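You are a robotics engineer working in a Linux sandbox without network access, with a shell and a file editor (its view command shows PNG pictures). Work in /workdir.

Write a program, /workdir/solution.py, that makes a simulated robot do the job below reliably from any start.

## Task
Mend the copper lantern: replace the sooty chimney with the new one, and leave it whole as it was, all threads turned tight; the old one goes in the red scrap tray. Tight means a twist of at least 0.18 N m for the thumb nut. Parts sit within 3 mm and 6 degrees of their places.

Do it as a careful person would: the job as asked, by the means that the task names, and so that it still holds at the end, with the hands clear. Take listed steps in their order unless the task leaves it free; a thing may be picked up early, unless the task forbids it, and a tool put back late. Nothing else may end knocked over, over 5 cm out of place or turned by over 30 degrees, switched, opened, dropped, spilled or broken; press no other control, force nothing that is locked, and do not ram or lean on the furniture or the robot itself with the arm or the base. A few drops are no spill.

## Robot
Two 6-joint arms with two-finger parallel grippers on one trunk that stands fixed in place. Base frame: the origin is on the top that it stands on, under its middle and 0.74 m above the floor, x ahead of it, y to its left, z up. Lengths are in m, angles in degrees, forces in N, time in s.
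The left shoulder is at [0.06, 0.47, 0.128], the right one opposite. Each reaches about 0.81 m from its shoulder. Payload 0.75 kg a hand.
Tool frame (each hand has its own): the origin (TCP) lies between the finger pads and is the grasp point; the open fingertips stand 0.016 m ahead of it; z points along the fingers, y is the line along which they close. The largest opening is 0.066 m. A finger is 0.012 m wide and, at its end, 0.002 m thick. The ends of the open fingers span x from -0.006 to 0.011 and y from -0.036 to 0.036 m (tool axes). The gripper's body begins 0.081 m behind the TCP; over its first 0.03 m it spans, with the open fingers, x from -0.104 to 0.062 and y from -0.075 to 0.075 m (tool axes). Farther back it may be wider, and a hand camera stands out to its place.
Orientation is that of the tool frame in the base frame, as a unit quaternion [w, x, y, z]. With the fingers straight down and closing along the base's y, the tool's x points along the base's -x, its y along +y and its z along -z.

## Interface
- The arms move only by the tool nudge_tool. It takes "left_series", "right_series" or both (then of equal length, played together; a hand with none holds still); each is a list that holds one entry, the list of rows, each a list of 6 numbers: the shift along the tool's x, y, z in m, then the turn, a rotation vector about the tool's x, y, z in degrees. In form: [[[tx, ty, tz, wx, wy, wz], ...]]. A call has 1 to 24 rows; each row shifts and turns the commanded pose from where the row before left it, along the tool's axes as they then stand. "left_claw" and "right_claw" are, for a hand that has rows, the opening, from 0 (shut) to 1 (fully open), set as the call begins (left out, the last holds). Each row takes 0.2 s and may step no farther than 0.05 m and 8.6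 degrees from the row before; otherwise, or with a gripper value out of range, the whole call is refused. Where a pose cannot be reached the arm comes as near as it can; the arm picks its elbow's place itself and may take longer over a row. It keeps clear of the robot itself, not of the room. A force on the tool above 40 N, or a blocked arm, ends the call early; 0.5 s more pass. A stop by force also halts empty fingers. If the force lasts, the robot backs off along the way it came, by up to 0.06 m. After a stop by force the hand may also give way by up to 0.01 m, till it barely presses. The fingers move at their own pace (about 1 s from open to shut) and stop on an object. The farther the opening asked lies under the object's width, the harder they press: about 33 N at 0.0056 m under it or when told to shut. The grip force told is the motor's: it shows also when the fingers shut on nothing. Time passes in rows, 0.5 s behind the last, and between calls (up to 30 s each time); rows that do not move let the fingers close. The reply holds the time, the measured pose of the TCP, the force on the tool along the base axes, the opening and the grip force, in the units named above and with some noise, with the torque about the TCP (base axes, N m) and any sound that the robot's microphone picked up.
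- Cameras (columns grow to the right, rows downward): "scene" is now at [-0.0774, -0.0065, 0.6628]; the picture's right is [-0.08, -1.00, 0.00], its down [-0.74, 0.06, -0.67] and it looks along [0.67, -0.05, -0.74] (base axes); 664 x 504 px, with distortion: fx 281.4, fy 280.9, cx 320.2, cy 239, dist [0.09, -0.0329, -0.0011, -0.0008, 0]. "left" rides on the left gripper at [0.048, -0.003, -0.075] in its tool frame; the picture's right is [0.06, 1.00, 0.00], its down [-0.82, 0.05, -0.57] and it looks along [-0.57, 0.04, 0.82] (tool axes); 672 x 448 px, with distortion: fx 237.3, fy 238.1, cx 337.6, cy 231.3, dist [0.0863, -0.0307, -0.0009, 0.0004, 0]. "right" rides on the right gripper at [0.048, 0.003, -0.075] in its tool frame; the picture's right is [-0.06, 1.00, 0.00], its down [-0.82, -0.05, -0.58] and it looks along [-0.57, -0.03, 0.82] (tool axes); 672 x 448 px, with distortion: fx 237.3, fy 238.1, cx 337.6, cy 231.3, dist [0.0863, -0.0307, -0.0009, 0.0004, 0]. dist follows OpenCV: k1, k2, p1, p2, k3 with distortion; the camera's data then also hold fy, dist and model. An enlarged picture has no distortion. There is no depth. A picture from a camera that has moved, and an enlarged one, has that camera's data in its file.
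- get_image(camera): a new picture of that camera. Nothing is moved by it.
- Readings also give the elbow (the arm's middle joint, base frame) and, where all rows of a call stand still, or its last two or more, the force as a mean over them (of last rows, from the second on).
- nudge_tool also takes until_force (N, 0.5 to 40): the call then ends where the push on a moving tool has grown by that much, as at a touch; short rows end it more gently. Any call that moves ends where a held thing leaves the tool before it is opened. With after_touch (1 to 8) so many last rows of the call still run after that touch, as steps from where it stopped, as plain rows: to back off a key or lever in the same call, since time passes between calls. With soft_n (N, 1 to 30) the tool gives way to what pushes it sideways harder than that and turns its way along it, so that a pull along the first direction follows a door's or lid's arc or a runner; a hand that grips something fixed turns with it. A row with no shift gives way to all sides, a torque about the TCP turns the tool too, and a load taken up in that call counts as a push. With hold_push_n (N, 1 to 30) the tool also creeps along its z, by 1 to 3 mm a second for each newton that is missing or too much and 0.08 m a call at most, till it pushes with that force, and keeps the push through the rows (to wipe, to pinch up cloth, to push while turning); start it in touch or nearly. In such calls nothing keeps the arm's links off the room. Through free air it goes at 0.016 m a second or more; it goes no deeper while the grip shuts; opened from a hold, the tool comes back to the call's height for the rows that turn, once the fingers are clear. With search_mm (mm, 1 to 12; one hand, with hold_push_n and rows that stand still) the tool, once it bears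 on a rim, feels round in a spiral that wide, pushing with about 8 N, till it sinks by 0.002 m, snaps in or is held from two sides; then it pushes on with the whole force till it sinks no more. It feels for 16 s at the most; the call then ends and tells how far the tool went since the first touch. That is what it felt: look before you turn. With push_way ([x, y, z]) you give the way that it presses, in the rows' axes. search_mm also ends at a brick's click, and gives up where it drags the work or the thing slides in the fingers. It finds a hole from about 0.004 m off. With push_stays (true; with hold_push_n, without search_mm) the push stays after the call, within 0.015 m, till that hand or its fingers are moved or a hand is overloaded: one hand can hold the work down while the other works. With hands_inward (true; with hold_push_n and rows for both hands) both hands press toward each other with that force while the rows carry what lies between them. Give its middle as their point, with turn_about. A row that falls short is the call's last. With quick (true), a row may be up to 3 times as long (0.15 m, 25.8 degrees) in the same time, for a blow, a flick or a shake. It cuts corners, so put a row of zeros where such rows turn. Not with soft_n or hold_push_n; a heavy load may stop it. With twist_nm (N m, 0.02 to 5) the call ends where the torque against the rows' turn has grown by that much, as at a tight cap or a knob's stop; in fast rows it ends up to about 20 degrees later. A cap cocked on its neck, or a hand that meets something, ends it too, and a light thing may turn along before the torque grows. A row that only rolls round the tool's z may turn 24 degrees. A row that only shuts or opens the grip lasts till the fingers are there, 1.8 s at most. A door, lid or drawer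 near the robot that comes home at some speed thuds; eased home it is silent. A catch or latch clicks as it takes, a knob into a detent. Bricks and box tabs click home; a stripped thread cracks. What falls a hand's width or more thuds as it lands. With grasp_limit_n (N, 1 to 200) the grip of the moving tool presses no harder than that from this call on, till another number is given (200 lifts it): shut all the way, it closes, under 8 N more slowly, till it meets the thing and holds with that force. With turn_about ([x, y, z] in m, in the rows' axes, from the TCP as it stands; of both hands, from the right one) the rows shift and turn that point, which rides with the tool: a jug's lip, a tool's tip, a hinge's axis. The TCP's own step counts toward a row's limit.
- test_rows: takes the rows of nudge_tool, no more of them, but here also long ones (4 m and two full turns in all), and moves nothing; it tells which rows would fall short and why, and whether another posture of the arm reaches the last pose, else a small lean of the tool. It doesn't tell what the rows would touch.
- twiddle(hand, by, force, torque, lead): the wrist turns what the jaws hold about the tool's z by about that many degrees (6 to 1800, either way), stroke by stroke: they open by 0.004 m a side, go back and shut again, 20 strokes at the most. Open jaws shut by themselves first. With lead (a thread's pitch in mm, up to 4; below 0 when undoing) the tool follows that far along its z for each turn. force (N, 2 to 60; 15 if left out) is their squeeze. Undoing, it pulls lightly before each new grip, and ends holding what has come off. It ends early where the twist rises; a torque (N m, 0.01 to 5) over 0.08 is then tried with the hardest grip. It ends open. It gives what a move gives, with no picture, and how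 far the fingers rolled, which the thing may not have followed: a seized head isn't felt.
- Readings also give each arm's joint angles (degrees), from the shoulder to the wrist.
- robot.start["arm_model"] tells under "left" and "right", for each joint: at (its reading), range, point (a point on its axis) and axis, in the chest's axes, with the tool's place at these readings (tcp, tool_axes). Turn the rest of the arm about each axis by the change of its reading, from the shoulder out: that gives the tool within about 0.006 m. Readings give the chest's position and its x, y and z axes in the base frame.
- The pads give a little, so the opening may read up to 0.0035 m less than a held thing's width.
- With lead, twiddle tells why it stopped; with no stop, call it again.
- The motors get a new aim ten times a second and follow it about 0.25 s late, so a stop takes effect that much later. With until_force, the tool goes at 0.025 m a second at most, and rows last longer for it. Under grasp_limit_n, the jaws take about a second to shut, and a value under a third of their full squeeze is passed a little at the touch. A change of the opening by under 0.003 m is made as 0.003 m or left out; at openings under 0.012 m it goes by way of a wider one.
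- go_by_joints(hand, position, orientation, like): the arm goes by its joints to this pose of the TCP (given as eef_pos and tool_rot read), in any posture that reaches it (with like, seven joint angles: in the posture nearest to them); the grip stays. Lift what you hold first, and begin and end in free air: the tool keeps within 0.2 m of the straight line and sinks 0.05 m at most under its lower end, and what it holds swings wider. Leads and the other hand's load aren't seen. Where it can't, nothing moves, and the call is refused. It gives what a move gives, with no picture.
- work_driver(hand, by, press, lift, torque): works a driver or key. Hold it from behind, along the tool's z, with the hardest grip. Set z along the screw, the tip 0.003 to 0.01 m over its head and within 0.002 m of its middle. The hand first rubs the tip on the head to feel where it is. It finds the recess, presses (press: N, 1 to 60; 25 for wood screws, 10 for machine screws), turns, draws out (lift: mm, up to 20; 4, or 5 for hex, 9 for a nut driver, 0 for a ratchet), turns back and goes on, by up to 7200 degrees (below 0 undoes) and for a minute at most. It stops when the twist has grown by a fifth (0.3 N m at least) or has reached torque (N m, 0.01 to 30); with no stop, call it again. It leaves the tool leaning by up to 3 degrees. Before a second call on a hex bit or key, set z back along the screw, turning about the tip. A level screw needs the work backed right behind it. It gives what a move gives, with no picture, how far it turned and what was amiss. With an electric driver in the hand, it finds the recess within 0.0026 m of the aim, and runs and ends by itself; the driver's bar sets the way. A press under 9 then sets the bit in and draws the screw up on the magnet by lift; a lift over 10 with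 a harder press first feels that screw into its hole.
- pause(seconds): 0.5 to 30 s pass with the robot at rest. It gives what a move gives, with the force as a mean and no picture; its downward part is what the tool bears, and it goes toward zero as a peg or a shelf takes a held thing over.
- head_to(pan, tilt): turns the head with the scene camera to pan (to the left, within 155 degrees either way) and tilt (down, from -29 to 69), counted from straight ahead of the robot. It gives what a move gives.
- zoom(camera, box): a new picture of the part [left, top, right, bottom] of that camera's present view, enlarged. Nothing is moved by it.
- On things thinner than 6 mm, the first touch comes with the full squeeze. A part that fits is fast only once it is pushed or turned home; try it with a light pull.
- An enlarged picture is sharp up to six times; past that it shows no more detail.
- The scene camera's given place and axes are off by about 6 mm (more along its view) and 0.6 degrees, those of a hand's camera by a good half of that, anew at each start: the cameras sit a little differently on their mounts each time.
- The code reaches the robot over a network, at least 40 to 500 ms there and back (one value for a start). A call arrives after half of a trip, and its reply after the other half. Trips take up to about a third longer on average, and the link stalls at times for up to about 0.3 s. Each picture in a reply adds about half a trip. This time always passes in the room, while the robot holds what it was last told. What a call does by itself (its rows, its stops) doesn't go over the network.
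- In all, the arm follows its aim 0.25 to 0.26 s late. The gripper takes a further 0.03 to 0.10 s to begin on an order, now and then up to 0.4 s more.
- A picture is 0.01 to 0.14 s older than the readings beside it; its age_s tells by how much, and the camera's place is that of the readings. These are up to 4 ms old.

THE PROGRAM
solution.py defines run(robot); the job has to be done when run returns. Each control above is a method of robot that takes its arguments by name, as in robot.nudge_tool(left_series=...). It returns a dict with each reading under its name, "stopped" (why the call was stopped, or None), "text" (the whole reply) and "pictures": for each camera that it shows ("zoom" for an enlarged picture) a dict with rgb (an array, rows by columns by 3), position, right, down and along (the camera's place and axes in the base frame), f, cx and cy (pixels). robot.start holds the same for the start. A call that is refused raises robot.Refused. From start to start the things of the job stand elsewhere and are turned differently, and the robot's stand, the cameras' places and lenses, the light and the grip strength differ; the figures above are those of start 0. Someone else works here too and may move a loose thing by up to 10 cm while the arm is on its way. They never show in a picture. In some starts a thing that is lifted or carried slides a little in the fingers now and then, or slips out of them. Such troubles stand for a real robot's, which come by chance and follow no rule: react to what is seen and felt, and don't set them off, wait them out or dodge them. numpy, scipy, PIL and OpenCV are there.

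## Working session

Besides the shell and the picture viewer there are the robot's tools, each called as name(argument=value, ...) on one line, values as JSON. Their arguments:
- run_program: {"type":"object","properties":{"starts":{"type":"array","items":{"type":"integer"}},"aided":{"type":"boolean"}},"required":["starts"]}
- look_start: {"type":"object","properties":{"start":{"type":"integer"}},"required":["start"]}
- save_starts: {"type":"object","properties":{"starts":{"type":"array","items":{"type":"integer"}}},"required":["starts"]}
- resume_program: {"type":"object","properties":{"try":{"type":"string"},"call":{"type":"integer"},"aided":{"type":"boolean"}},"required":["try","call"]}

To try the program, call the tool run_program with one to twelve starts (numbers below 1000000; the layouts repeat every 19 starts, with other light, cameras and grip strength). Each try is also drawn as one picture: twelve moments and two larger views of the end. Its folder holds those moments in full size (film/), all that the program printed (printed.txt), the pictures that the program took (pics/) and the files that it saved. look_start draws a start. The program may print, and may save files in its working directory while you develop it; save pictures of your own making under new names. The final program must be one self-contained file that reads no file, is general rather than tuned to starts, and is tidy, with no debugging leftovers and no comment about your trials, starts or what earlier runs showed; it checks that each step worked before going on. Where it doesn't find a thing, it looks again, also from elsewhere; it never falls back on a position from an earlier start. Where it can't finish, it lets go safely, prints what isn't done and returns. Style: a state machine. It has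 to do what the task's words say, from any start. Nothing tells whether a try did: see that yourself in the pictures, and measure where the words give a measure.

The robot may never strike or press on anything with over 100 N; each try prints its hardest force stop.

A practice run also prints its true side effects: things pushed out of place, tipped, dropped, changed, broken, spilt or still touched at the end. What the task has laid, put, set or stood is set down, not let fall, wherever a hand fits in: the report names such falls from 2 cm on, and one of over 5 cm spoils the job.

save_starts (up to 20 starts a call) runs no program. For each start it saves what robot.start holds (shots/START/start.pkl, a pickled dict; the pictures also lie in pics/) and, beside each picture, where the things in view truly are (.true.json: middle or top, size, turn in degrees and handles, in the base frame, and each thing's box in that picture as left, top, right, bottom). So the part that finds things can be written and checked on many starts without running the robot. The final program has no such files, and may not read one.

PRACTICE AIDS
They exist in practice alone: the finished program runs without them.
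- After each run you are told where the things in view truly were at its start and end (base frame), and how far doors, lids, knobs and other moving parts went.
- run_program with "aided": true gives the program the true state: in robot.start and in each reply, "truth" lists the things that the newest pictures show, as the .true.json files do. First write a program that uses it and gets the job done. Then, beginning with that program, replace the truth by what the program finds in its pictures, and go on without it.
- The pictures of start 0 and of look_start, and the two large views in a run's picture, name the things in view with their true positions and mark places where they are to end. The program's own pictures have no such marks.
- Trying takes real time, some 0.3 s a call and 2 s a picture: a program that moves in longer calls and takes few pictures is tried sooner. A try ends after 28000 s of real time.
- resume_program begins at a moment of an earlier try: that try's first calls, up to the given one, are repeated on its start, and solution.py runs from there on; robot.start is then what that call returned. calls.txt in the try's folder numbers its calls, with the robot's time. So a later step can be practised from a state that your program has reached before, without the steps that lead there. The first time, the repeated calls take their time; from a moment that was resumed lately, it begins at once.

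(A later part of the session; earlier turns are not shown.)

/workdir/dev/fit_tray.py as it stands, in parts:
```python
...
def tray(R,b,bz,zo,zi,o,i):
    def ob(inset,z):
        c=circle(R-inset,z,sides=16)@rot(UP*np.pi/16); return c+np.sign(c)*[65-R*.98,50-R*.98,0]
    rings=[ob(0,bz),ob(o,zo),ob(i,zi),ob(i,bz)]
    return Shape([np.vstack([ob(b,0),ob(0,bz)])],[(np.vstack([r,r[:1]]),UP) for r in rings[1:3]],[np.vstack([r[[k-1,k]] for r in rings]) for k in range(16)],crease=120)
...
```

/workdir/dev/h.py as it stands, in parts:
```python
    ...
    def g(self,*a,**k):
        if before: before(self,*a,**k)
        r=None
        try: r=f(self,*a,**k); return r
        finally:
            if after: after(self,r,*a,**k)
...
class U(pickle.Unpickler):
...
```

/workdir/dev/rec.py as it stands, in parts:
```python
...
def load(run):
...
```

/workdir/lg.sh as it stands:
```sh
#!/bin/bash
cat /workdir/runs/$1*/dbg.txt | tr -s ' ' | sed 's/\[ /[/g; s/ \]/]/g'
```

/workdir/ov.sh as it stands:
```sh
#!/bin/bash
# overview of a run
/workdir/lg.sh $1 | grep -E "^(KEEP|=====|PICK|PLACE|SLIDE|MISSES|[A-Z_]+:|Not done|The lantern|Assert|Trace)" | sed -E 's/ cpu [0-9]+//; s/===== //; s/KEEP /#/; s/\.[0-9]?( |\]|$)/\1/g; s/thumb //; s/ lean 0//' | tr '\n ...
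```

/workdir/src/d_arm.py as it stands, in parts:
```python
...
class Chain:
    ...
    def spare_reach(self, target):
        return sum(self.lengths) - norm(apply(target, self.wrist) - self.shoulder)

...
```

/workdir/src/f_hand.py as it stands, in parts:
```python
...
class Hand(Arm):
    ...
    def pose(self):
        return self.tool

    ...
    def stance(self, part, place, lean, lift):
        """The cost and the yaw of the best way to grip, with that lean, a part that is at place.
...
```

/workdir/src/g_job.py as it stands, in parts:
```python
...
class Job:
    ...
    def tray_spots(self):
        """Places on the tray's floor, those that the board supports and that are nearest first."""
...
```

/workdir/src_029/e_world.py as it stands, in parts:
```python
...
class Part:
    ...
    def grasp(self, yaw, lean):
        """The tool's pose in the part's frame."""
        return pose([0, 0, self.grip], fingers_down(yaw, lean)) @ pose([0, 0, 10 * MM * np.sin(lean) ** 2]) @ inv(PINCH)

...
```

run_program(starts=[0,8,4,12], aided=true)

```text
start 0: the program ran to its end; ended at 1359 s after 1164 calls; force stops 0; side effects: ln fount was pushed out of place; picture: runs/031_start0/film.png
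truly, at the start (base frame, m): new chimney middle [0.379, 0.052, 0.046], turned -1.0 degrees; ribbed amber globe middle [0.29, -0.035, 0.093], turned 45.0 degrees; copper cowl middle [0.29, -0.035, 0.152], turned 45.0 degrees; brass yoke middle [0.29, -0.035, 0.189], turned 45.0 degrees; thumb nut middle [0.255, -0.071, 0.184], turned 45.0 degrees; thumb nut middle [0.325, 0.0, 0.184], turned 45.0 degrees; sooty chimney middle [0.29, -0.035, 0.084], turned 45.0 degrees; scrap top [0.417, 0.212, 0.014], turned 143.0 degrees; lantern foot middle [0.29, -0.035, 0.1], turned 45.0 degrees; red scrap tray middle [0.417, 0.212, 0.023], turned 143.0 degrees; grey work board middle [0.318, -0.064, 0.005], turned 45.0 degrees; lantern leaflet middle [0.328, 0.397, 0.133], turned 43.0 degrees
truly, at the end (base frame, m): new chimney middle [0.379, 0.052, 0.046], turned -1.0 degrees; ribbed amber globe middle [0.275, -0.279, 0.055], turned 22.0 degrees; copper cowl middle [0.406, -0.156, 0.03], turned 28.0 degrees; brass yoke middle [0.2, -0.267, 0.027], turned 56.0 degrees; thumb nut middle [0.109, -0.173, 0.018], turned -10.0 degrees; thumb nut middle [0.328, -0.229, 0.018], turned -37.0 degrees; sooty chimney middle [0.115, -0.242, 0.046], turned 41.0 degrees; scrap top [0.416, 0.21, 0.014], turned 141.0 degrees; lantern leaflet middle [0.328, 0.397, 0.133], turned 43.0 degrees

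start 8: the program ran to its end; ended at 1484 s after 965 calls; force stops 0; side effects: none; picture: runs/031_start8/film.png
truly, at the start (base frame, m): new chimney middle [0.18, -0.062, 0.046], turned -47.0 degrees; ribbed amber globe middle [0.29, -0.035, 0.093], turned 45.0 degrees; copper cowl middle [0.29, -0.035, 0.152], turned 45.0 degrees; brass yoke middle [0.29, -0.035, 0.189], turned 45.0 degrees; thumb nut middle [0.255, -0.071, 0.184], turned 45.0 degrees; thumb nut middle [0.325, 0.0, 0.184], turned 45.0 degrees; sooty chimney middle [0.29, -0.035, 0.084], turned 45.0 degrees; scrap top [0.413, 0.151, 0.014], turned 127.0 degrees; lantern foot middle [0.29, -0.035, 0.1], turned 45.0 degrees; grey work board middle [0.318, -0.064, 0.005], turned 45.0 degrees; red scrap tray middle [0.413, 0.151, 0.023], turned 127.0 degrees; lantern leaflet middle [0.363, 0.399, 0.133], turned 44.0 degrees
truly, at the end (base frame, m): new chimney middle [0.297, -0.049, 0.084], turned -49.0 degrees; ribbed amber globe middle [0.298, -0.048, 0.093], turned 63.0 degrees; copper cowl middle [0.298, -0.047, 0.152], turned 62.0 degrees; brass yoke middle [0.298, -0.048, 0.189], turned 60.0 degrees; thumb nut middle [0.273, -0.092, 0.185], turned 29.0 degrees; thumb nut middle [0.322, -0.005, 0.184], turned 132.0 degrees; sooty chimney middle [0.42, 0.119, 0.05], turned -13.0 degrees; scrap top [0.413, 0.151, 0.014], turned 127.0 degrees; lantern foot middle [0.298, -0.049, 0.1], turned 60.0 degrees; grey work board middle [0.318, -0.064, 0.005], turned 45.0 degrees; lantern leaflet middle [0.363, 0.399, 0.133], turned 44.0 degrees

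start 4: the program ran to its end; ended at 1667 s after 1161 calls; force stops 0; side effects: none; picture: runs/031_start4/film.png
truly, at the start (base frame, m): new chimney middle [0.4, 0.071, 0.046], turned 49.0 degrees; ribbed amber globe middle [0.325, 0.0, 0.093], turned 45.0 degrees; copper cowl middle [0.325, 0.0, 0.152], turned 45.0 degrees; brass yoke middle [0.325, 0.0, 0.189], turned 45.0 degrees; thumb nut middle [0.29, -0.035, 0.184], turned 45.0 degrees; thumb nut middle [0.361, 0.035, 0.184], turned 45.0 degrees; sooty chimney middle [0.325, 0.0, 0.084], turned 45.0 degrees; scrap top [0.552, 0.085, 0.014], turned 45.0 degrees; lantern foot middle [0.325, 0.0, 0.1], turned 45.0 degrees; grey work board middle [0.354, -0.028, 0.005], turned 45.0 degrees; red scrap tray middle [0.552, 0.085, 0.023], turned 45.0 degrees
truly, at the end (base frame, m): new chimney middle [0.309, -0.001, 0.084], turned 29.0 degrees; ribbed amber globe middle [0.309, -0.001, 0.093], turned 58.0 degrees; copper cowl middle [0.31, -0.001, 0.152], turned 45.0 degrees; brass yoke middle [0.309, -0.001, 0.189], turned 44.0 degrees; thumb nut middle [0.274, -0.036, 0.185], turned 11.0 degrees; thumb nut middle [0.345, 0.034, 0.184], turned 13.0 degrees; sooty chimney middle [0.542, 0.05, 0.05], turned -79.0 degrees; scrap top [0.552, 0.085, 0.014], turned 45.0 degrees; lantern foot middle [0.31, -0.001, 0.1], turned 44.0 degrees; lantern leaflet middle [0.292, 0.581, 0.133], turned 113.0 degrees; grey work board middle [0.354, -0.028, 0.005], turned 45.0 degrees; lifeboat middle [-0.187, 0.06, 0.011], turned -122.0 degrees

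start 12: the program ran to its end; ended at 1734 s after 973 calls; force stops 0; side effects: none; picture: runs/031_start12/film.png
truly, at the start (base frame, m): new chimney middle [0.418, 0.097, 0.046], turned -168.0 degrees; ribbed amber globe middle [0.325, 0.0, 0.093], turned 45.0 degrees; copper cowl middle [0.325, 0.0, 0.152], turned 45.0 degrees; brass yoke middle [0.325, 0.0, 0.189], turned 45.0 degrees; thumb nut middle [0.29, -0.035, 0.184], turned 45.0 degrees; thumb nut middle [0.361, 0.035, 0.184], turned 45.0 degrees; sooty chimney middle [0.325, 0.0, 0.084], turned 45.0 degrees; scrap top [0.552, 0.085, 0.014], turned 45.0 degrees; lantern foot middle [0.325, 0.0, 0.1], turned 45.0 degrees; grey work board middle [0.354, -0.028, 0.005], turned 45.0 degrees; lantern leaflet middle [0.367, 0.416, 0.133], turned 48.0 degrees; red scrap tray middle [0.552, 0.085, 0.023], turned 45.0 degrees
truly, at the end (base frame, m): new chimney middle [0.322, -0.001, 0.084], turned 139.0 degrees; ribbed amber globe middle [0.322, -0.001, 0.093], turned 47.0 degrees; copper cowl middle [0.322, 0.0, 0.152], turned 36.0 degrees; brass yoke middle [0.322, 0.0, 0.189], turned 37.0 degrees; thumb nut middle [0.283, -0.031, 0.185], turned -1.0 degrees; thumb nut middle [0.362, 0.03, 0.184], turned 55.0 degrees; sooty chimney middle [0.544, 0.053, 0.05], turned -46.0 degrees; scrap top [0.552, 0.085, 0.014], turned 45.0 degrees; lantern leaflet middle [0.367, 0.416, 0.133], turned 48.0 degrees
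```

```bash
cd /workdir; for s in 0 8 4 12; do echo == $s; ./ov.sh 031_start$s | cut -c1-260; done
```

```text
== 0
survey 8
#15;DRAW_NEAR 20;SLIDE [286 -32 10] to [241 -72 10];survey 55
#42;TAKE_OFF 80;PICK nut [282 -46 183] yaw 3
#125;SET_ASIDE 214;PLACE nut [326 -224 10] None yaw 0
#141;TAKE_OFF 234;PICK nut [210 -112 183] yaw 2
#218;SET_ASIDE 362;PLACE nut [107 -170 10] None yaw 0
#233;TAKE_OFF 381;PICK yoke [247 -78 172] yaw -22
#255;SET_ASIDE 409;PLACE yoke [199 -264 10] None yaw 0
#271;TAKE_OFF 431;PICK cowl [245 -80 132] yaw -2
#285;SET_ASIDE 449;PLACE cowl [402 -151 10] None yaw 0
#301;TAKE_OFF 468;PICK globe [245 -81 48] yaw -2
#318;SET_ASIDE 489;PLACE globe [272 -276 10] None yaw 0
#334;SCRAP 509;PICK sooty chimney [244 -80 48] yaw 8
#357;SCRAP 538;PLACE sooty chimney [116 -244 10] None yaw 0
#372;SCRAP 558;PICK sooty chimney [116 -244 10] yaw -71 lean 65
#383;SCRAP 577;PLACE sooty chimney [-32 18 4] scrap tray yaw 22;SCRAP: the sooty chimney does not touch down where it should;recover 602;survey 607;PLACE sooty chimney [116 -244 10] None yaw -70;survey 641
#441;SCRAP 665;PICK sooty chimney [108 -243 10] yaw 2
#451;SCRAP 680;PLACE sooty chimney [114 -246 10] None yaw 0
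#465;SCRAP 692;PICK sooty chimney [114 -249 10] yaw -1
#474;SCRAP 701;PLACE sooty chimney [114 -246 10] None yaw 0
#486;SCRAP 711;PICK sooty chimney [113 -249 10] yaw -1
#495;SCRAP 721;PLACE sooty chimney [114 -246 10] None yaw 0
#509;SCRAP 733;PICK sooty chimney [114 -247 10] yaw 1
#518;SCRAP 743;PLACE sooty chimney [114 -246 10] None yaw 0
#532;SCRAP 755;PICK sooty chimney [113 -247 10] yaw -1
#541;SCRAP 764;PLACE sooty chimney [114 -246 10] None yaw 0
#555;SCRAP 777;PICK sooty chimney [114 -246 10] yaw 1
#564;SCRAP 786;PLACE sooty chimney [114 -246 10] None yaw 0
#578;SCRAP 798;PICK sooty chimney [113 -247 10] yaw 0
#587;SCRAP 807;PLACE sooty chimney [114 -246 10] None yaw 0
#601;SCRAP 820;PICK sooty chimney [113 -247 10] yaw -1
#610;SCRAP 829;PLACE sooty chimney [114 -246 10] None yaw 0
#624;SCRAP 841;PICK sooty chimney [115 -246 10] yaw -1
#633;SCRAP 851;PLACE sooty chimney [114 -246 10] None yaw 0
#647;SCRAP 863;PICK sooty chimney [113 -246 10] yaw -1
#656;SCRAP 872;PLACE sooty chimney [114 -246 10] None yaw 0
#670;SCRAP 885;PICK sooty chimney [114 -246 10] yaw -1
#679;SCRAP 894;PLACE sooty chimney [114 -246 10] None yaw 0
#693;SCRAP 907;PICK sooty chimney [114 -247 10] yaw 1
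#702;SCRAP 916;PLACE sooty chimney [114 -246 10] None yaw 0
#716;SCRAP 928;PICK sooty chimney [113 -246 10] yaw -1
#727;SCRAP 940;PLACE sooty chimney [114 -246 10] None yaw 0
#741;SCRAP 952;PICK sooty chimney [114 -246 10] yaw 0
#750;SCRAP 962;PLACE sooty chimney [114 -246 10] None yaw 0
#764;SCRAP 974;PICK sooty chimney [113 -246 10] yaw 0
#773;SCRAP 983;PLACE sooty chimney [114 -246 10] None yaw 0
#787;SCRAP 996;PICK sooty chimney [114 -246 10] yaw -1
#797;SCRAP 1006;PLACE sooty chimney [114 -246 10] None yaw 0
#811;SCRAP 1019;PICK sooty chimney [114 -246 10] yaw -1
#820;SCRAP 1028;PLACE sooty chimney [114 -246 10] None yaw 0
#834;SCRAP 1040;PICK sooty chimney [114 -245 10] yaw 0
#844;SCRAP 1051;PLACE sooty chimney [114 -246 10] None yaw 0
#859;SCRAP 1064;PICK sooty chimney [114 -245 10] yaw -2
#868;SCRAP 1074;PLACE sooty chimney [114 -246 10] None yaw 0
#882;SCRAP 1086;PICK sooty chimney [113 -246 10] yaw 0
#891;SCRAP 1095;PLACE sooty chimney [114 -246 10] None yaw 0
#905;SCRAP 1107;PICK sooty chimney [112 -246 10] yaw 0
#916;SCRAP 1119;PLACE sooty chimney [114 -246 10] None yaw 0
#929;SCRAP 1130;PICK sooty chimney [113 -245 10] yaw 0
#938;SCRAP 1139;PLACE sooty chimney [114 -246 10] None yaw 0
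#952;SCRAP 1152;PICK sooty chimney [115 -246 10] yaw 0
#961;SCRAP 1161;PLACE sooty chimney [114 -246 10] None yaw 0
#975;SCRAP 1174;PICK sooty chimney [113 -245 10] yaw -1
#984;SCRAP 1183;PLACE sooty chimney [114 -246 10] None yaw 0
#997;SCRAP 1194;PICK sooty chimney [114 -245 10] yaw 0
#1006;SCRAP 1204;PLACE sooty chimney [114 -246 10] None yaw 0
#1020;SCRAP 1216;PICK sooty chimney [113 -245 10] yaw 0
#1029;SCRAP 1226;PLACE sooty chimney [114 -246 10] None yaw 0
#1043;SCRAP 1238;PICK sooty chimney [115 -245 10] yaw 0
#1052;SCRAP 1247;PLACE sooty chimney [114 -246 10] None yaw 0
#1066;SCRAP 1260;PICK sooty chimney [113 -245 10] yaw 0
#1076;SCRAP 1270;PLACE sooty chimney [114 -246 10] None yaw 0
#1090;SCRAP 1282;PICK sooty chimney [113 -246 10] yaw 0
#1101;SCRAP 1294;PLACE sooty chimney [114 -246 10] None yaw 0
#1115;SCRAP 1306;PICK sooty chimney [114 -246 10] yaw -1
#1124;SCRAP 1315;PLACE sooty chimney [114 -246 10] None yaw 0
#1138;SCRAP 1328;PICK sooty chimney [113 -245 10] yaw -1;give_up 1337;PLACE sooty chimney [114 -246 10] None yaw 0;Not done: the new chimney is not in its place; the globe is not in its place; the cowl is not in its place; the yoke is not in its place; the nut
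== 8
survey 13
#16;DRAW_NEAR 27;SLIDE [308 -47 10] to [293 -102 10];survey 69
#43;TAKE_OFF 91;PICK nut [300 -44 182] yaw -1
#123;SET_ASIDE 234;PLACE nut [328 -252 10] None yaw 0
#137;TAKE_OFF 254;PICK nut [257 -132 182] yaw 0
#210;SET_ASIDE 390;PLACE nut [128 -163 10] None yaw 0
#226;TAKE_OFF 412;PICK yoke [279 -86 172] yaw 4
#250;SET_ASIDE 445;PLACE yoke [202 -255 10] None yaw 0
#265;TAKE_OFF 466;PICK cowl [279 -90 132] yaw 4
#281;SET_ASIDE 489;PLACE cowl [422 -155 10] None yaw 0
#298;TAKE_OFF 511;PICK globe [278 -89 48] yaw 4
#320;SET_ASIDE 541;PLACE globe [265 -317 10] None yaw 0
#335;SCRAP 561;PICK sooty chimney [279 -89 48] yaw 34
#356;SCRAP 593;PLACE sooty chimney [54 -176 10] None yaw 0
#371;SCRAP 614;PICK sooty chimney [53 -174 10] yaw 49 lean 40
#384;SCRAP 636;PLACE sooty chimney [-32 18 4] scrap tray yaw 10
#404;PUT_ON 666;PICK new chimney [198 -71 10] yaw 19
#416;PUT_ON 688;PLACE new chimney [0 0 38] lantern yaw 35
#450;PUT_ON 729;PICK globe [266 -318 10] yaw -2
#463;PUT_ON 748;PLACE globe [0 0 38] lantern yaw 4
#495;PUT_ON 789;PICK cowl [422 -156 10] yaw -1
#507;PUT_ON 807;PLACE cowl [0 0 122] lantern yaw 4
#532;PUT_ON 838;PICK yoke [203 -253 10] yaw 0
#544;PUT_ON 856;PLACE yoke [0 0 162] lantern yaw 4
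#571;PUT_ON 891;PICK nut [127 -164 10] yaw -2
#582;PUT_ON 910;PLACE nut [-50 0 167] lantern yaw 4
#605;RUN_DOWN 940
#677;PUT_ON 1057;PICK nut [327 -253 10] yaw 0
#689;PUT_ON 1079;PLACE nut [50 0 167] lantern yaw -147
#716;RUN_DOWN 1116
#790;TIGHTEN 1241
#857;TIGHTEN 1314
#889;TIGHTEN 1352
#913;PUT_BACK 1381;SLIDE [278 -88 10] to [308 -47 10];PUT_BACK: the arm fell short of a pose;recover 1396;survey 1402
#929;PUT_BACK 1417;SLIDE [278 -88 10] to [308 -47 10];PUT_BACK: row 1 steps farther than a row can; nothing moved;recover 1441;survey 1447;SURVEY: row 1 steps farther than a row can; nothing moved;recover 1447;survey 1459;SURVEY: row 1 steps farther than a row
== 4
survey 8
#14;DRAW_NEAR 20;SLIDE [314 3 10] to [249 -72 10];survey 48
#40;TAKE_OFF 70;PICK nut [286 -28 183] yaw -5
#128;SET_ASIDE 219;PLACE nut [308 -225 10] None yaw 0
#143;TAKE_OFF 240;PICK nut [223 -105 183] yaw -5
#216;SET_ASIDE 371;PLACE nut [110 -171 10] None yaw 0
#232;TAKE_OFF 392;PICK yoke [255 -66 172] yaw -13
#254;SET_ASIDE 423;PLACE yoke [417 -57 10] None yaw 0
#269;TAKE_OFF 444;PICK cowl [253 -70 132] yaw -3
#286;SET_ASIDE 467;PLACE cowl [193 -235 10] None yaw -10
#302;TAKE_OFF 489;PICK globe [253 -67 48] yaw -3
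#319;SET_ASIDE 513;PLACE globe [362 -173 10] None yaw 0
#334;SCRAP 532;PICK sooty chimney [253 -67 48] yaw 17
#350;SCRAP 555;PLACE sooty chimney [81 -98 10] None yaw 0
#364;MISSES globe;SCRAP 576;PICK sooty chimney [81 -98 10] yaw -30 lean 50
#378;MISSES globe;SCRAP 598;PLACE sooty chimney [-32 -18 4] scrap tray yaw -4;SCRAP: the sooty chimney does not touch down where it should;recover 619;survey 624;PLACE sooty chimney [254 -277 10] None yaw -60;survey 652
#429;SCRAP 674;PICK sooty chimney [251 -272 10] yaw 64 lean 50
#443;SCRAP 697;PLACE sooty chimney [-32 -18 4] scrap tray yaw -4
#460;PUT_ON 721;PICK new chimney [387 70 10] yaw 1 lean 25
#473;MISSES globe;PUT_ON 739;PLACE new chimney [257 -279 10] None yaw -40
#490;MISSES globe;PUT_ON 762;PICK new chimney [255 -279 10] yaw 3
#502;PUT_ON 781;PLACE new chimney [0 0 38] lantern yaw 18
#533;PUT_ON 818;PICK globe [360 -174 10] yaw -5
#543;PUT_ON 834;PLACE globe [0 0 38] lantern yaw 7
#564;PUT_ON 861;PICK cowl [192 -232 10] yaw -11
#576;PUT_ON 879;PLACE cowl [0 0 122] lantern yaw -3
#605;PUT_ON 914;PICK yoke [414 -63 10] yaw -1
#619;PUT_ON 934;PLACE yoke [0 0 162] lantern yaw -13
#644;PUT_ON 966;PICK nut [112 -171 10] yaw 0
#655;PUT_ON 986;PLACE nut [-50 0 167] lantern yaw -15
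#785;RUN_DOWN 1127
#857;PUT_ON 1240;PICK nut [303 -226 10] yaw 5;PUT_ON: the nut is not where it was;recover 1251;survey 1257
#878;PUT_ON 1275;PICK nut [340 -155 10] yaw 42
#888;PUT_ON 1293;PLACE nut [50 0 167] lantern yaw 149
#929;RUN_DOWN 1343
#1005;TIGHTEN 1468
#1076;TIGHTEN 1542
#1107;TIGHTEN 1578
#1127;PUT_BACK 1604;SLIDE [255 -70 10] to [314 3 10];PUT_BACK: row 1 steps farther than a row can; nothing moved;recover 1628;survey 1633;SURVEY: row 1 steps farther than a row can; nothing moved;recover 1633;survey 1642;SURVEY: row 1 steps farther than a row 
== 12
survey 12
#14;DRAW_NEAR 26;SLIDE [340 -1 10] to [265 -81 10];survey 60
#41;TAKE_OFF 86;PICK nut [299 -39 183] yaw -5
#127;SET_ASIDE 258;PLACE nut [321 -237 10] None yaw 0
#142;TAKE_OFF 282;PICK nut [235 -117 183] yaw -4
#226;SET_ASIDE 451;PLACE nut [123 -162 10] None yaw 0
#241;TAKE_OFF 475;PICK yoke [268 -77 172] yaw -11
#266;SET_ASIDE 516;PLACE yoke [440 -59 10] None yaw 0
#282;TAKE_OFF 541;PICK cowl [265 -83 132] yaw -2
#299;SET_ASIDE 570;PLACE cowl [195 -236 10] None yaw -20
#314;TAKE_OFF 595;PICK globe [266 -79 48] yaw -2
#331;SET_ASIDE 626;PLACE globe [386 -175 10] None yaw 0
#349;SCRAP 653;PICK sooty chimney [266 -79 48] yaw 18
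#369;SCRAP 686;PLACE sooty chimney [267 -289 10] None yaw 0
#384;SCRAP 710;PICK sooty chimney [266 -290 10] yaw 60 lean 50
#395;SCRAP 733;PLACE sooty chimney [-32 -18 4] scrap tray yaw -2
#412;PUT_ON 763;PICK new chimney [426 95 10] yaw 3 lean 35
#425;PUT_ON 786;PLACE new chimney [267 -289 10] None yaw -60
#442;PUT_ON 816;PICK new chimney [265 -288 10] yaw 0
#455;PUT_ON 841;PLACE new chimney [0 0 38] lantern yaw 18
#484;PUT_ON 883;PICK globe [386 -175 10] yaw -1
#499;PUT_ON 909;PLACE globe [0 0 38] lantern yaw 8
#522;PUT_ON 943;PICK cowl [193 -237 10] yaw -19
#535;PUT_ON 966;PLACE cowl [0 0 122] lantern yaw -2
#554;PUT_ON 997;PICK yoke [442 -56 10] yaw 0
#570;PUT_ON 1023;PLACE yoke [0 0 162] lantern yaw -12
#605;PUT_ON 1075;PICK nut [124 -162 10] yaw -2
#619;PUT_ON 1102;PLACE nut [-50 0 167] lantern yaw -14
#644;RUN_DOWN 1140
#716;PUT_ON 1275;PICK nut [320 -239 10] yaw -2
#732;PUT_ON 1305;PLACE nut [50 0 167] lantern yaw 149
#752;RUN_DOWN 1340
#827;TIGHTEN 1485
#887;TIGHTEN 1566
#916;TIGHTEN 1607
#941;PUT_BACK 1645;SLIDE [266 -79 10] to [340 -1 10];survey 1682
#963;CHECK 1705;survey 1705;The lantern is mended;
```

```bash
cd /workdir && ./lg.sh 031_start0 | sed -n '/^KEEP 372/,/^KEEP 441/p' | cut -c1-200 | head -90
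```

```text
KEEP 372
===== SCRAP 558.1 cpu 99
PICK sooty chimney [116. -244. 10.] yaw -71 lean 65
 #374 563.2 r travel/sweep 4 [117.2 -238.3 156.6] lag [-0.3 1.1 1.1 0. -0.6 0.5] F [1. -0.6 -3.7] Tz 0.04 w 43.5
 #375 568.6 r travel/sweep 24 [22.3 -258. 124.6] lag [-1.1 1.1 -0.8 0.4 -0.6 -0.3] F [-0.9 1. 1.4] Tz 0.01 w 43.5
 #376 570.2 r travel/sweep 5 [83.2 -246.9 86.5] lag [0.1 0.7 -0.6 0.5 -0.3 0.] F [-1. 0.2 2.2] Tz -0.08 w 43.5
 travel 2.4 s
 fit 67 171 0.9 [1.9 1.1 1.1 0. -1.3 5.2]
 true [117 -244 46] [250 -83 100]
 look sooty chimney [114.7 -242.4 10.] 49.8 dq [-1.1 0. 3.1 -0.9 -2.2]
 #378 571.9 r settle/glide 4 [93.1 -243.1 81.1] lag [-0. 0.9 -0.9 0.6 -0.3 -0.1] F [-1.9 1.3 2.5] Tz -0.08 w 43.5
 fit 68 194 0.88 [-0. -0. 0. 0. -0.3 -0.3]
 true [117 -244 46] [250 -83 100]
 look sooty chimney [112.6 -242. 10.] 49.4 dq [-1.6 0. 3.4 -1.3 -2.8]
 #380 573.5 r settle/glide 4 [106.4 -242.3 74.2] lag [-0. 0.8 -0.9 0.7 -0.3 -0.3] F [-2.3 1. 1.1] Tz -0.03 w 43.5
 #381 574.5 r seize/settle 2 [108.8 -241.9 73.2] lag [-0.1 0.8 -1. 0.7 -0.3 -0.4] F [-1.2 0.7 2.6] Tz -0.07 w 43.5
 #382 575.9 r shut/relax 4 [109. -242. 73.4] lag [-0.4 1.3 -0.2 0.4 -0.4 0.] F [0.2 -1.2 0.1] Tz -0.02 w 30.3
 #383 577.1 r settle/glide 3 [108.2 -239.9 83.7] lag [-0.5 1.8 0.1 0.2 -0.6 0.4] F [1.3 -1.7 -4.4] Tz 0.08 w 30.3
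KEEP 383
===== SCRAP 577.1 cpu 103
PLACE sooty chimney [-32. 18. 4.] scrap tray yaw 22
 #385 585.3 r travel/sweep 11 [167.2 -280.5 331.] lag [0. 0.9 1.3 0.8 -0.3 0.9] F [0. -1.3 -4.4] Tz 0.07 w 30.3
 #387 592.5 r travel/sweep 30 [407.8 138.2 355.9] lag [0.1 0.8 1.5 0. -0.4 -0.1] F [-2.4 -3.5 -1.1] Tz 0.05 w 30.3
 #388 595.1 r travel/sweep 10 [429.9 179.4 110.] lag [-0.5 1.1 0.3 0.2 -0.5 -0.3] F [1.4 1.8 1.7] Tz 0.05 w 30.3
 travel 5.0 s
 fit 69 136 0.82 [-0.1 0.5 1.6 -2.6 0.1 -0.1]
 fit 69 210 0.68 [-17.3 -11.4 -0. -0. -0. -1.8]
 true [438 177 78] [250 -83 100]
 look scrap tray [400.3 204.9 10.] 143.4 dq [-0.7 0.6 2.6 -0.4 -2.2] held [54.9 -0.3 27.4] [-53. 0.2] to seat [312. 66. 0.6]
 #390 597.3 r settle/glide 4 [414.2 167.8 100.3] lag [0.2 3. -0.4 -0.8 -0.1 1.] F [7.8 10.3 -2.9] Tz 0.08 w 30.3
 #391 598.5 r settle/glide 3 [414.5 167. 104.7] lag [0.2 3. -0.1 0. -0.2 0.2] F [6.7 10.6 -3.1] Tz 0.05 w 30.3
 #392 599.5 r place/settle 2 [414.5 166.6 106.9] lag [0.1 3.1 -0.1 0.1 -0.2 -0.4] F [5.2 8.2 -4.9] Tz 0.0 w 30.3
 #393 600.9 r place/glide 4 [414.8 168.1 94.4] lag [-0.5 1.4 -0.6 -0.5 0. 1.] F [2.4 1.9 1.5] Tz 0.11 w 30.3
 #394 601.8 r place/creep 2 [414.5 166.1 89.7] lag [0.1 3. -0.4 -0.8 0.1 0.5] F [4. 6.1 -2.7] Tz -0.03 w 30.3
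 #395 602.9 r place/creep 2 [416.6 167.7 92.8] lag [-0.5 1.4 0.5 -0.4 -0.1 0.5] F [-5.6 -7.7 0.6] Tz -0.07 w 30.3
SCRAP: the sooty chimney does not touch down where it should
===== recover 602.9
 #398 607.6 r back_off/glide 11 [415.6 167.4 141.2] lag [-0. 2.4 1.2 -0.3 0.1 -0.1] F [-0.7 -1. -4.6] Tz -0.01 w 30.3
===== survey 607.6
 #400 614.4 r travel/sweep 28 [273.6 -469. 365.1] lag [0.3 0.7 0.1 0.1 -0. -0.5] F [3.9 0.8 4.] Tz 0.06 w 29.9
 travel 0.1 s
 fit 70 525 0.79 [-3.2 -1.1 0. 0.1 0.2 -2.6]
FIND lantern True [246. -80. 10.] 0
 fit 71 399 0.77 [-0.2 0.6 0. -0.7 0. 5.3]
FIND scrap tray True [417. 214. 10.] 0
 fit 72 122 0.74 [-0. 0.1 0. 0. 0.4 0.]
FIND new chimney True [378. 55. 10.] 0
 fit 73 159 0.41 [2.7 6.2 0. 0.1 -0.1 -7.]
 fit 74 240 0.74 [-2.8 2.1 0. 0.4 0.3 -0.]
FIND globe True [271. -278. 10.] 0
 fit 75 170 0.84 [-4.5 -1.9 0. -0. -0.1 -0.]
FIND cowl True [404. -155. 10.] 0
 fit 76 163 0.9 [0.1 1.9 0. -0.2 -0.1 -4.9]
FIND yoke True [194. -265. 10.] 0
 fit 77 74 0.85 [-1.9 -0.4 0. -0. -0.1 -0.]
FIND thumb nut True [104. -170. 10.] 0
 fit 78 61 0.89 [-4.8 -0.3 0. -0. -0.1 -0.]
FIND thumb nut True [325. -228. 10.] 0
PLACE sooty chimney [116. -244. 10.] None yaw -70
 #412 630.6 r travel/sweep 27 [110.1 -243.5 122.6] lag [-0.4 0.2 -0.2 0.5 0. -0.4] F [-0.4 1.7 2.2] Tz -0.07 w 29.9
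 #413 632.0 r travel/sweep 4 [110.6 -243.8 84.1] lag [-0.3 0.3 -0.2 0.5 -0. -0.4] F [0.2 0.9 2.2] Tz -0.07 w 29.9
 travel 2.8 s
 #415 633.3 r place/creep 2 [112. -242.8 83.8] lag [0.3 1. -0. 0.1 -0.1 0.3] F [-2.6 1.1 -3.1] Tz -0.09 w 29.9
 #416 634.3 r place/creep 2 [110.4 -240.8 80.4] lag [0.4 0.3 0.8 0.2 -0.2 0.3] F [0.8 -3.4 -0.1] Tz -0.07 w 29.9
 #417 635.2 r place/creep 2 [111.6 -243.4 77.6] lag [0.4 0.3 -0.3 0.2 -0.3 -0.3] F [-0.1 0.9 1.4] Tz 0.1 w 29.9
 #418 636.2 r place/creep 2 [112.4 -244.9 76.1] lag [0.5 0.1 -0.2 0.5 0. -0.3] F [-0.9 0.4 1.6] Tz 0.01 w 29.9
 #419 637.2 r place/creep 2 [112.3 -244.7 74.4] lag [0.5 0. 0.9 0.6 0.2 -0.5] F [0.4 -6.8 5.4] Tz -0.01 w 29.9
 #420 638.2 r place/creep 2 [112.3 -243.8 74.3] lag [0.4 -0. 0.7 0.6 0.8 -0.8] F [-0.8 -7.6 11.8] Tz -0.01 w 29.9
 #421 639.2 r let_go/relax 2 [112.3 -243.6 74.3] lag [0. 0.8 0.3 0.4 -0.2 -0.1] F [-0.5 -1.2 -3.5] Tz -0.02 w 29.9
 #422 640.2 r release/relax 2 [112.3 -243.5 74.5] lag [0.1 0.8 0.3 0.4 -0.2 -0.1] F [-1.1 -0.4 -3.7] Tz -0.02 w 42.8
 #423 641.8 r release/glide 5 [84.1 -245.1 89.9] lag [-0.3 0.9 0.9 0.1 -0.5 0.3] F [1.5 -0.8 -2.9] Tz 0.06 w 42.8
 fit 79 149 0.89 [-0.1 0. -2.1 0.8 -3.2 0.]
 fit 80 186 0.87 [0. 0. 1.1 -0.5 -0.9 -0.7]
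 true [116 -243 46] [250 -83 100]
 look sooty chimney [113.5 -242.1 10.] 49.9 dq [-1.2 0.3 3. -1. -2.2]
===== survey 641.8
 #425 645.3 r travel/sweep 8 [85.7 -246.9 280.3] lag [0.3 0.7 1.2 0.4 -0.4 0.5] F [-0.2 -0.4 -3.8] Tz 0.03 w 42.8
 #427 651.7 r travel/sweep 26 [277.5 -470.6 361.3] lag [0.5 0.5 1. -0.3 0. 0.5] F [-1.1 0. -4.3] Tz -0.09 w 42.8
 travel 1.1 s
 fit 81 525 0.78 [-3.3 2.3 0. 0.1 0.1 -2.6]
FIND lantern True [246. -80. 10.] 0
 fit 82 399 0.79 [-0.4 2.7 0. -0.7 -0.1 5.4]
FIND scrap tray True [417. 214. 10.] 0
 fit 83 122 0.75 [-0. 0.2 0. 0. 0.3 0.]
FIND new chimney True [378. 55. 10.] 0
 fit 84 161 0.8 [0.1 -2.2 0. 0.3 0.3 -0.]
FIND sooty chimney True [110. -241. 10.] 0
 fit 85 160 0.43 [-1.4 0.3 0. 0.1 -0.1 -6.5]
 fit 86 240 0.75 [-1.7 1.4 0. 0.4 0.4 -0.]
FIND globe True [271. -278. 10.] 0
```

View /workdir/runs/031_start0/film.png

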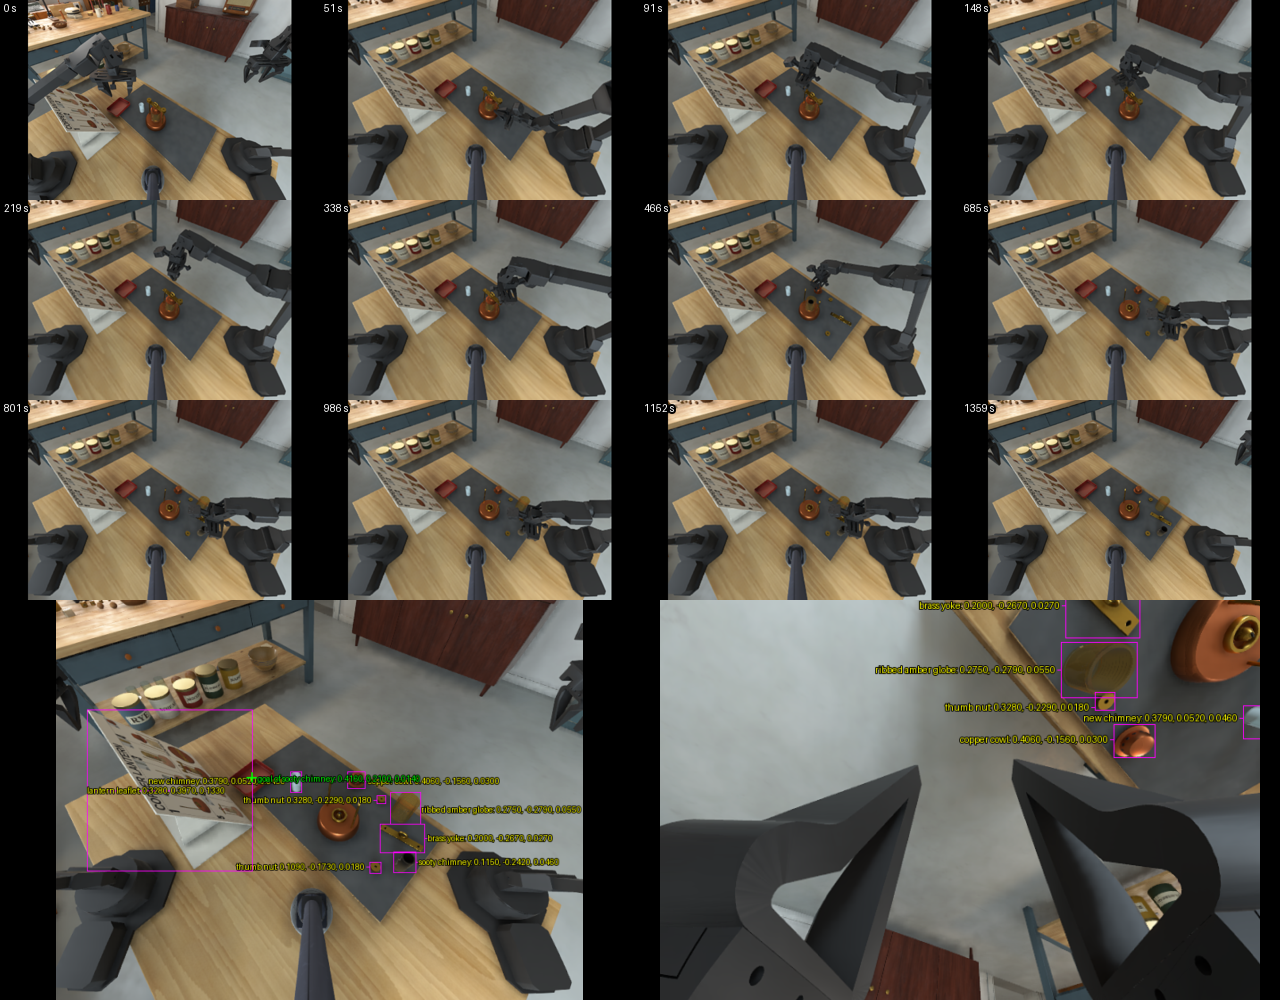

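```bash
cd /workdir && for s in 0 4 8 12; do ./lg.sh 031_start$s | grep -B3 "look scrap" | cut -c1-170; done; cat mont.py
```

```text
 fit 69 136 0.82 [-0.1 0.5 1.6 -2.6 0.1 -0.1]
 fit 69 210 0.68 [-17.3 -11.4 -0. -0. -0. -1.8]
 true [438 177 78] [250 -83 100]
 look scrap tray [400.3 204.9 10.] 143.4 dq [-0.7 0.6 2.6 -0.4 -2.2] held [54.9 -0.3 27.4] [-53. 0.2] to seat [312. 66. 0.6]
 fit 71 189 0.91 [1.3 -1. 0.1 0.6 0.8 0.4]
 fit 71 213 0.76 [-4.5 -5.1 0. 0. -0. -1.1]
 true [538 42 89] [265 -70 99]
 look scrap tray [529.1 79.2 10.] 46.4 dq [-0.2 0.2 2.5 1.6 -2.4] held [46.7 1.2 44.5] [-44.1 -1.2] to seat [260.8 -137.9 4.]
--
 fit 95 190 0.92 [-0.1 0.5 0.7 -0.4 -0.2 0.1]
 fit 95 179 0.84 [0. 0. -0. -0. -0. 0.]
 true [538 42 88] [265 -70 100]
 look scrap tray [539.2 91.8 10.] 45.7 dq [-0.2 0.2 2.4 1.5 -1.9] held [46.7 -0.2 46.] [-43.8 0.1] to seat [261.2 -140.8 4.5]
 fit 69 203 0.84 [-1.2 1.6 0.3 -0.8 -1.3 -0.5]
 fit 69 291 0.81 [9.8 1.2 0. 0. -0. -4.7]
 true [406 117 89] [262 -78 100]
 look scrap tray [437.6 138.6 10.] 125.2 dq [-0.1 0. -4.4 -2.4 -2.8] held [42.9 -1.9 54.2] [-37.3 1.8] to seat [238.8 -53.4 4.5]
 fit 69 188 0.91 [0.1 1. 0.2 -0.6 -0. 0.1]
 fit 69 168 0.82 [6.3 5.7 0. -0. 0. 3.6]
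 true [538 46 84] [256 -79 100]
 look scrap tray [566.1 88.4 10.] 45.0 dq [-0.4 0.2 0.5 -3.3 -2.8] held [47.7 -0.6 45.3] [-44.3 0.6] to seat [278.6 -137.5 1.1]
import sys
from PIL import Image, ImageDraw
import os
# usage: mont.py cols scale flip files...
if os.path.exists("/workdir/v/a.png"): os.remove("/workdir/v/a.png")
cols=int(sys.argv[1]); sc=float(sys.argv[2]); flip=int(sys.argv[3]); F=sys.argv[4:]
I=[Image.open(f).convert('RGB') for f in F]
I=[i.rotate(180) if flip and i.size==(672,448) else i for i in I]
I=[i.resize((int(i.width*sc),int(i.height*sc)),Image.LANCZOS) for i in I]
w=max(i.width for i in I); h=max(i.height for i in I)
W=Image.new('RGB',(w*cols,h*((len(I)+cols-1)//cols)))
for k,i in enumerate(I):
    ImageDraw.Draw(i).text((3,3),os.path.basename(F[k])[:-4],fill=(255,255,0)); W.paste(i,(w*(k%cols),h*(k//cols)))
W.save('/workdir/v/a.png')
```

```bash
cd /workdir && python mont.py 2 0.8 0 runs/031_start0/o069.jpg runs/031_start4/o071.jpg runs/031_start4/o095.jpg runs/031_start8/o069.jpg
```

```text
(no output)
```

View /workdir/v/a.png

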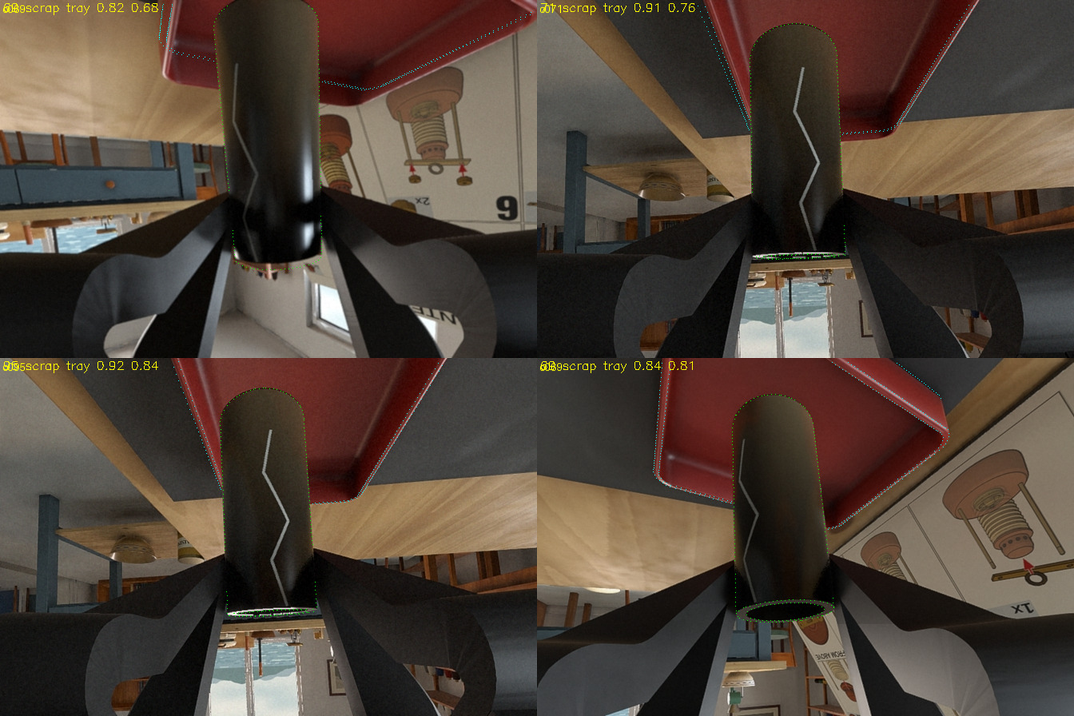

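```bash
cd /workdir && cat dev/dv.py | head -40; cat > /tmp/t1.py <<'E'
import sys; sys.path[:0]=['/workdir/dev']
from h import *
for name in ('372','465'):
    J=U(open(f'/workdir/runs/031_start0/{name}.st','rb')).load(); W=J.world; H=J.hand
    print(name,W.tray.pose[:3,3]/MM,W.old.pose[:3,3]/MM,sum(H.chain.lengths),H.chain.wrist/MM)
    for lean in range(45,85,5):
        l=lean*DEG
        print(lean,np.round(H.stance(W.old,W.old.pose,l,0),2),[np.round(H.stance(W.old,W.tray.pose@g,l,W.old.lift)[0],2) for g in J.tray_spots()],[round(max(H.chain.spare_reach(W.tray.pose@g@W.old.grasp(y,l)) for y in np.arange(0,360,10)*DEG)/MM) for g in J.tray_spots()])
    print([g[:2,3]/MM for g in J.tray_spots()])
E
python /tmp/t1.py
```

```text
import sys; sys.path[:0]=['/workdir/src','/workdir/dev']
from c_vision import *
import rec,time
from PIL import Image, ImageDraw
np.set_printoptions(suppress=True,linewidth=200,precision=2)
def rd(d,h):
    q=d[h+'_tool_rot']; return pose(d[h+'_eef_pos'],Rotation.from_quat([q[1],q[2],q[3],q[0]]).as_matrix())
def draw(v,things,others=(),text='',img=None,col=(0,255,0)):
    im=v.rgb.copy() if img is None else img
    p,_=v.edge_points(things,others,spacing=4)
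    for u in np.round(v.project(p)).astype(int): im[u[1],u[0]]=col
    if text: cv2.putText(im,text,(3,14),0,0.5,(255,255,0),1)
    return im
def sheet(ims,cols=2,sc=1,fn='/workdir/v/a.png'):
    ims=[cv2.resize(i,None,fx=sc,fy=sc,interpolation=cv2.INTER_AREA) if sc!=1 else i for i in ims]
    h=max(i.shape[0] for i in ims); w=max(i.shape[1] for i in ims)
    W=np.zeros((h*((len(ims)+cols-1)//cols),w*cols,3),np.uint8)
    for k,i in enumerate(ims): W[h*(k//cols):h*(k//cols)+i.shape[0],w*(k%cols):w*(k%cols)+i.shape[1]]=i
    Image.fromarray(W).save(fn)
import pickle,glob
def views(run):
    run=glob.glob(f'/workdir/runs/{run}*')[0]; f=open(run+'/views.pkl','rb'); V={}
    while True:
        try: d=pickle.load(f)
        except Exception: return V
        V[d['k']]=d
def mk(d,i=-1,moved=True):
    F=d['fits'][i]; P=inv(F['M'])@F['pose'] if moved else F['pose']
    return View(dict(rgb=cv2.imdecode(d['png'],1),f=d['f'],cx=d['centre'][0],cy=d['centre'][1],position=P[:3,3],right=P[:3,0],down=P[:3,1],along=P[:3,2]))
372 [417.6 216.4  10. ] [ 116.4 -244.4   10. ] 0.6058694424906219 [  -0.     0.1 -199.7]
45 [0.3 1.8] [np.float64(inf), np.float64(inf), np.float64(inf), np.float64(inf)] [-7, -10, -14, -42]
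50 [0.4 5.6] [np.float64(inf), np.float64(inf), np.float64(inf), np.float64(inf)] [7, 4, 0, -28]
55 [0.4 5.6] [np.float64(inf), np.float64(inf), np.float64(inf), np.float64(inf)] [19, 16, 12, -16]
60 [0.4 5.6] [np.float64(inf), np.float64(inf), np.float64(inf), np.float64(inf)] [30, 27, 22, -6]
65 [0.4 5.6] [np.float64(5.96), np.float64(inf), np.float64(inf), np.float64(inf)] [39, 36, 31, 3]
70 [0.4 5.6] [np.float64(inf), np.float64(inf), np.float64(inf), np.float64(inf)] [46, 43, 39, 11]
75 [0.4 5.6] [np.float64(inf), np.float64(inf), np.float64(inf), np.float64(inf)] [52, 48, 44, 16]
80 [0.4 5.6] [np.float64(inf), np.float64(inf), np.float64(inf), np.float64(inf)] [55, 52, 48, 19]
[array([-32.,  18.]), array([-10.7,  18. ]), array([10.7, 18. ]), array([-32., -18.])]
465 [414.4 212.2  10. ] [ 114.2 -248.5   10. ] 0.6058694424906219 [  -0.     0.1 -199.7]
45 [0.4 0.2] [np.float64(inf), np.float64(inf), np.float64(inf), np.float64(inf)] [-1, -5, -10, -36]
50 [0.4 0.2] [np.float64(inf), np.float64(inf), np.float64(inf), np.float64(inf)] [13, 9, 4, -22]
55 [0.4 0.2] [np.float64(inf), np.float64(inf), np.float64(inf), np.float64(inf)] [25, 21, 16, -10]
60 [0.4 0.2] [np.float64(inf), np.float64(inf), np.float64(inf), np.float64(inf)] [36, 32, 27, 1]
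65 [0.4 0.2] [np.float64(inf), np.float64(inf), np.float64(inf), np.float64(inf)] [45, 41, 36, 10]
70 [0.4 0.2] [np.float64(inf), np.float64(inf), np.float64(inf), np.float64(inf)] [52, 48, 43, 17]
75 [0.4 0.2] [np.float64(inf), np.float64(inf), np.float64(inf), np.float64(inf)] [58, 53, 48, 22]
80 [0.4 0.2] [np.float64(inf), np.float64(inf), np.float64(inf), np.float64(inf)] [61, 57, 52, 26]
[array([-32.,  18.]), array([-10.7,  18. ]), array([10.7, 18. ]), array([-32., -18.])]
```

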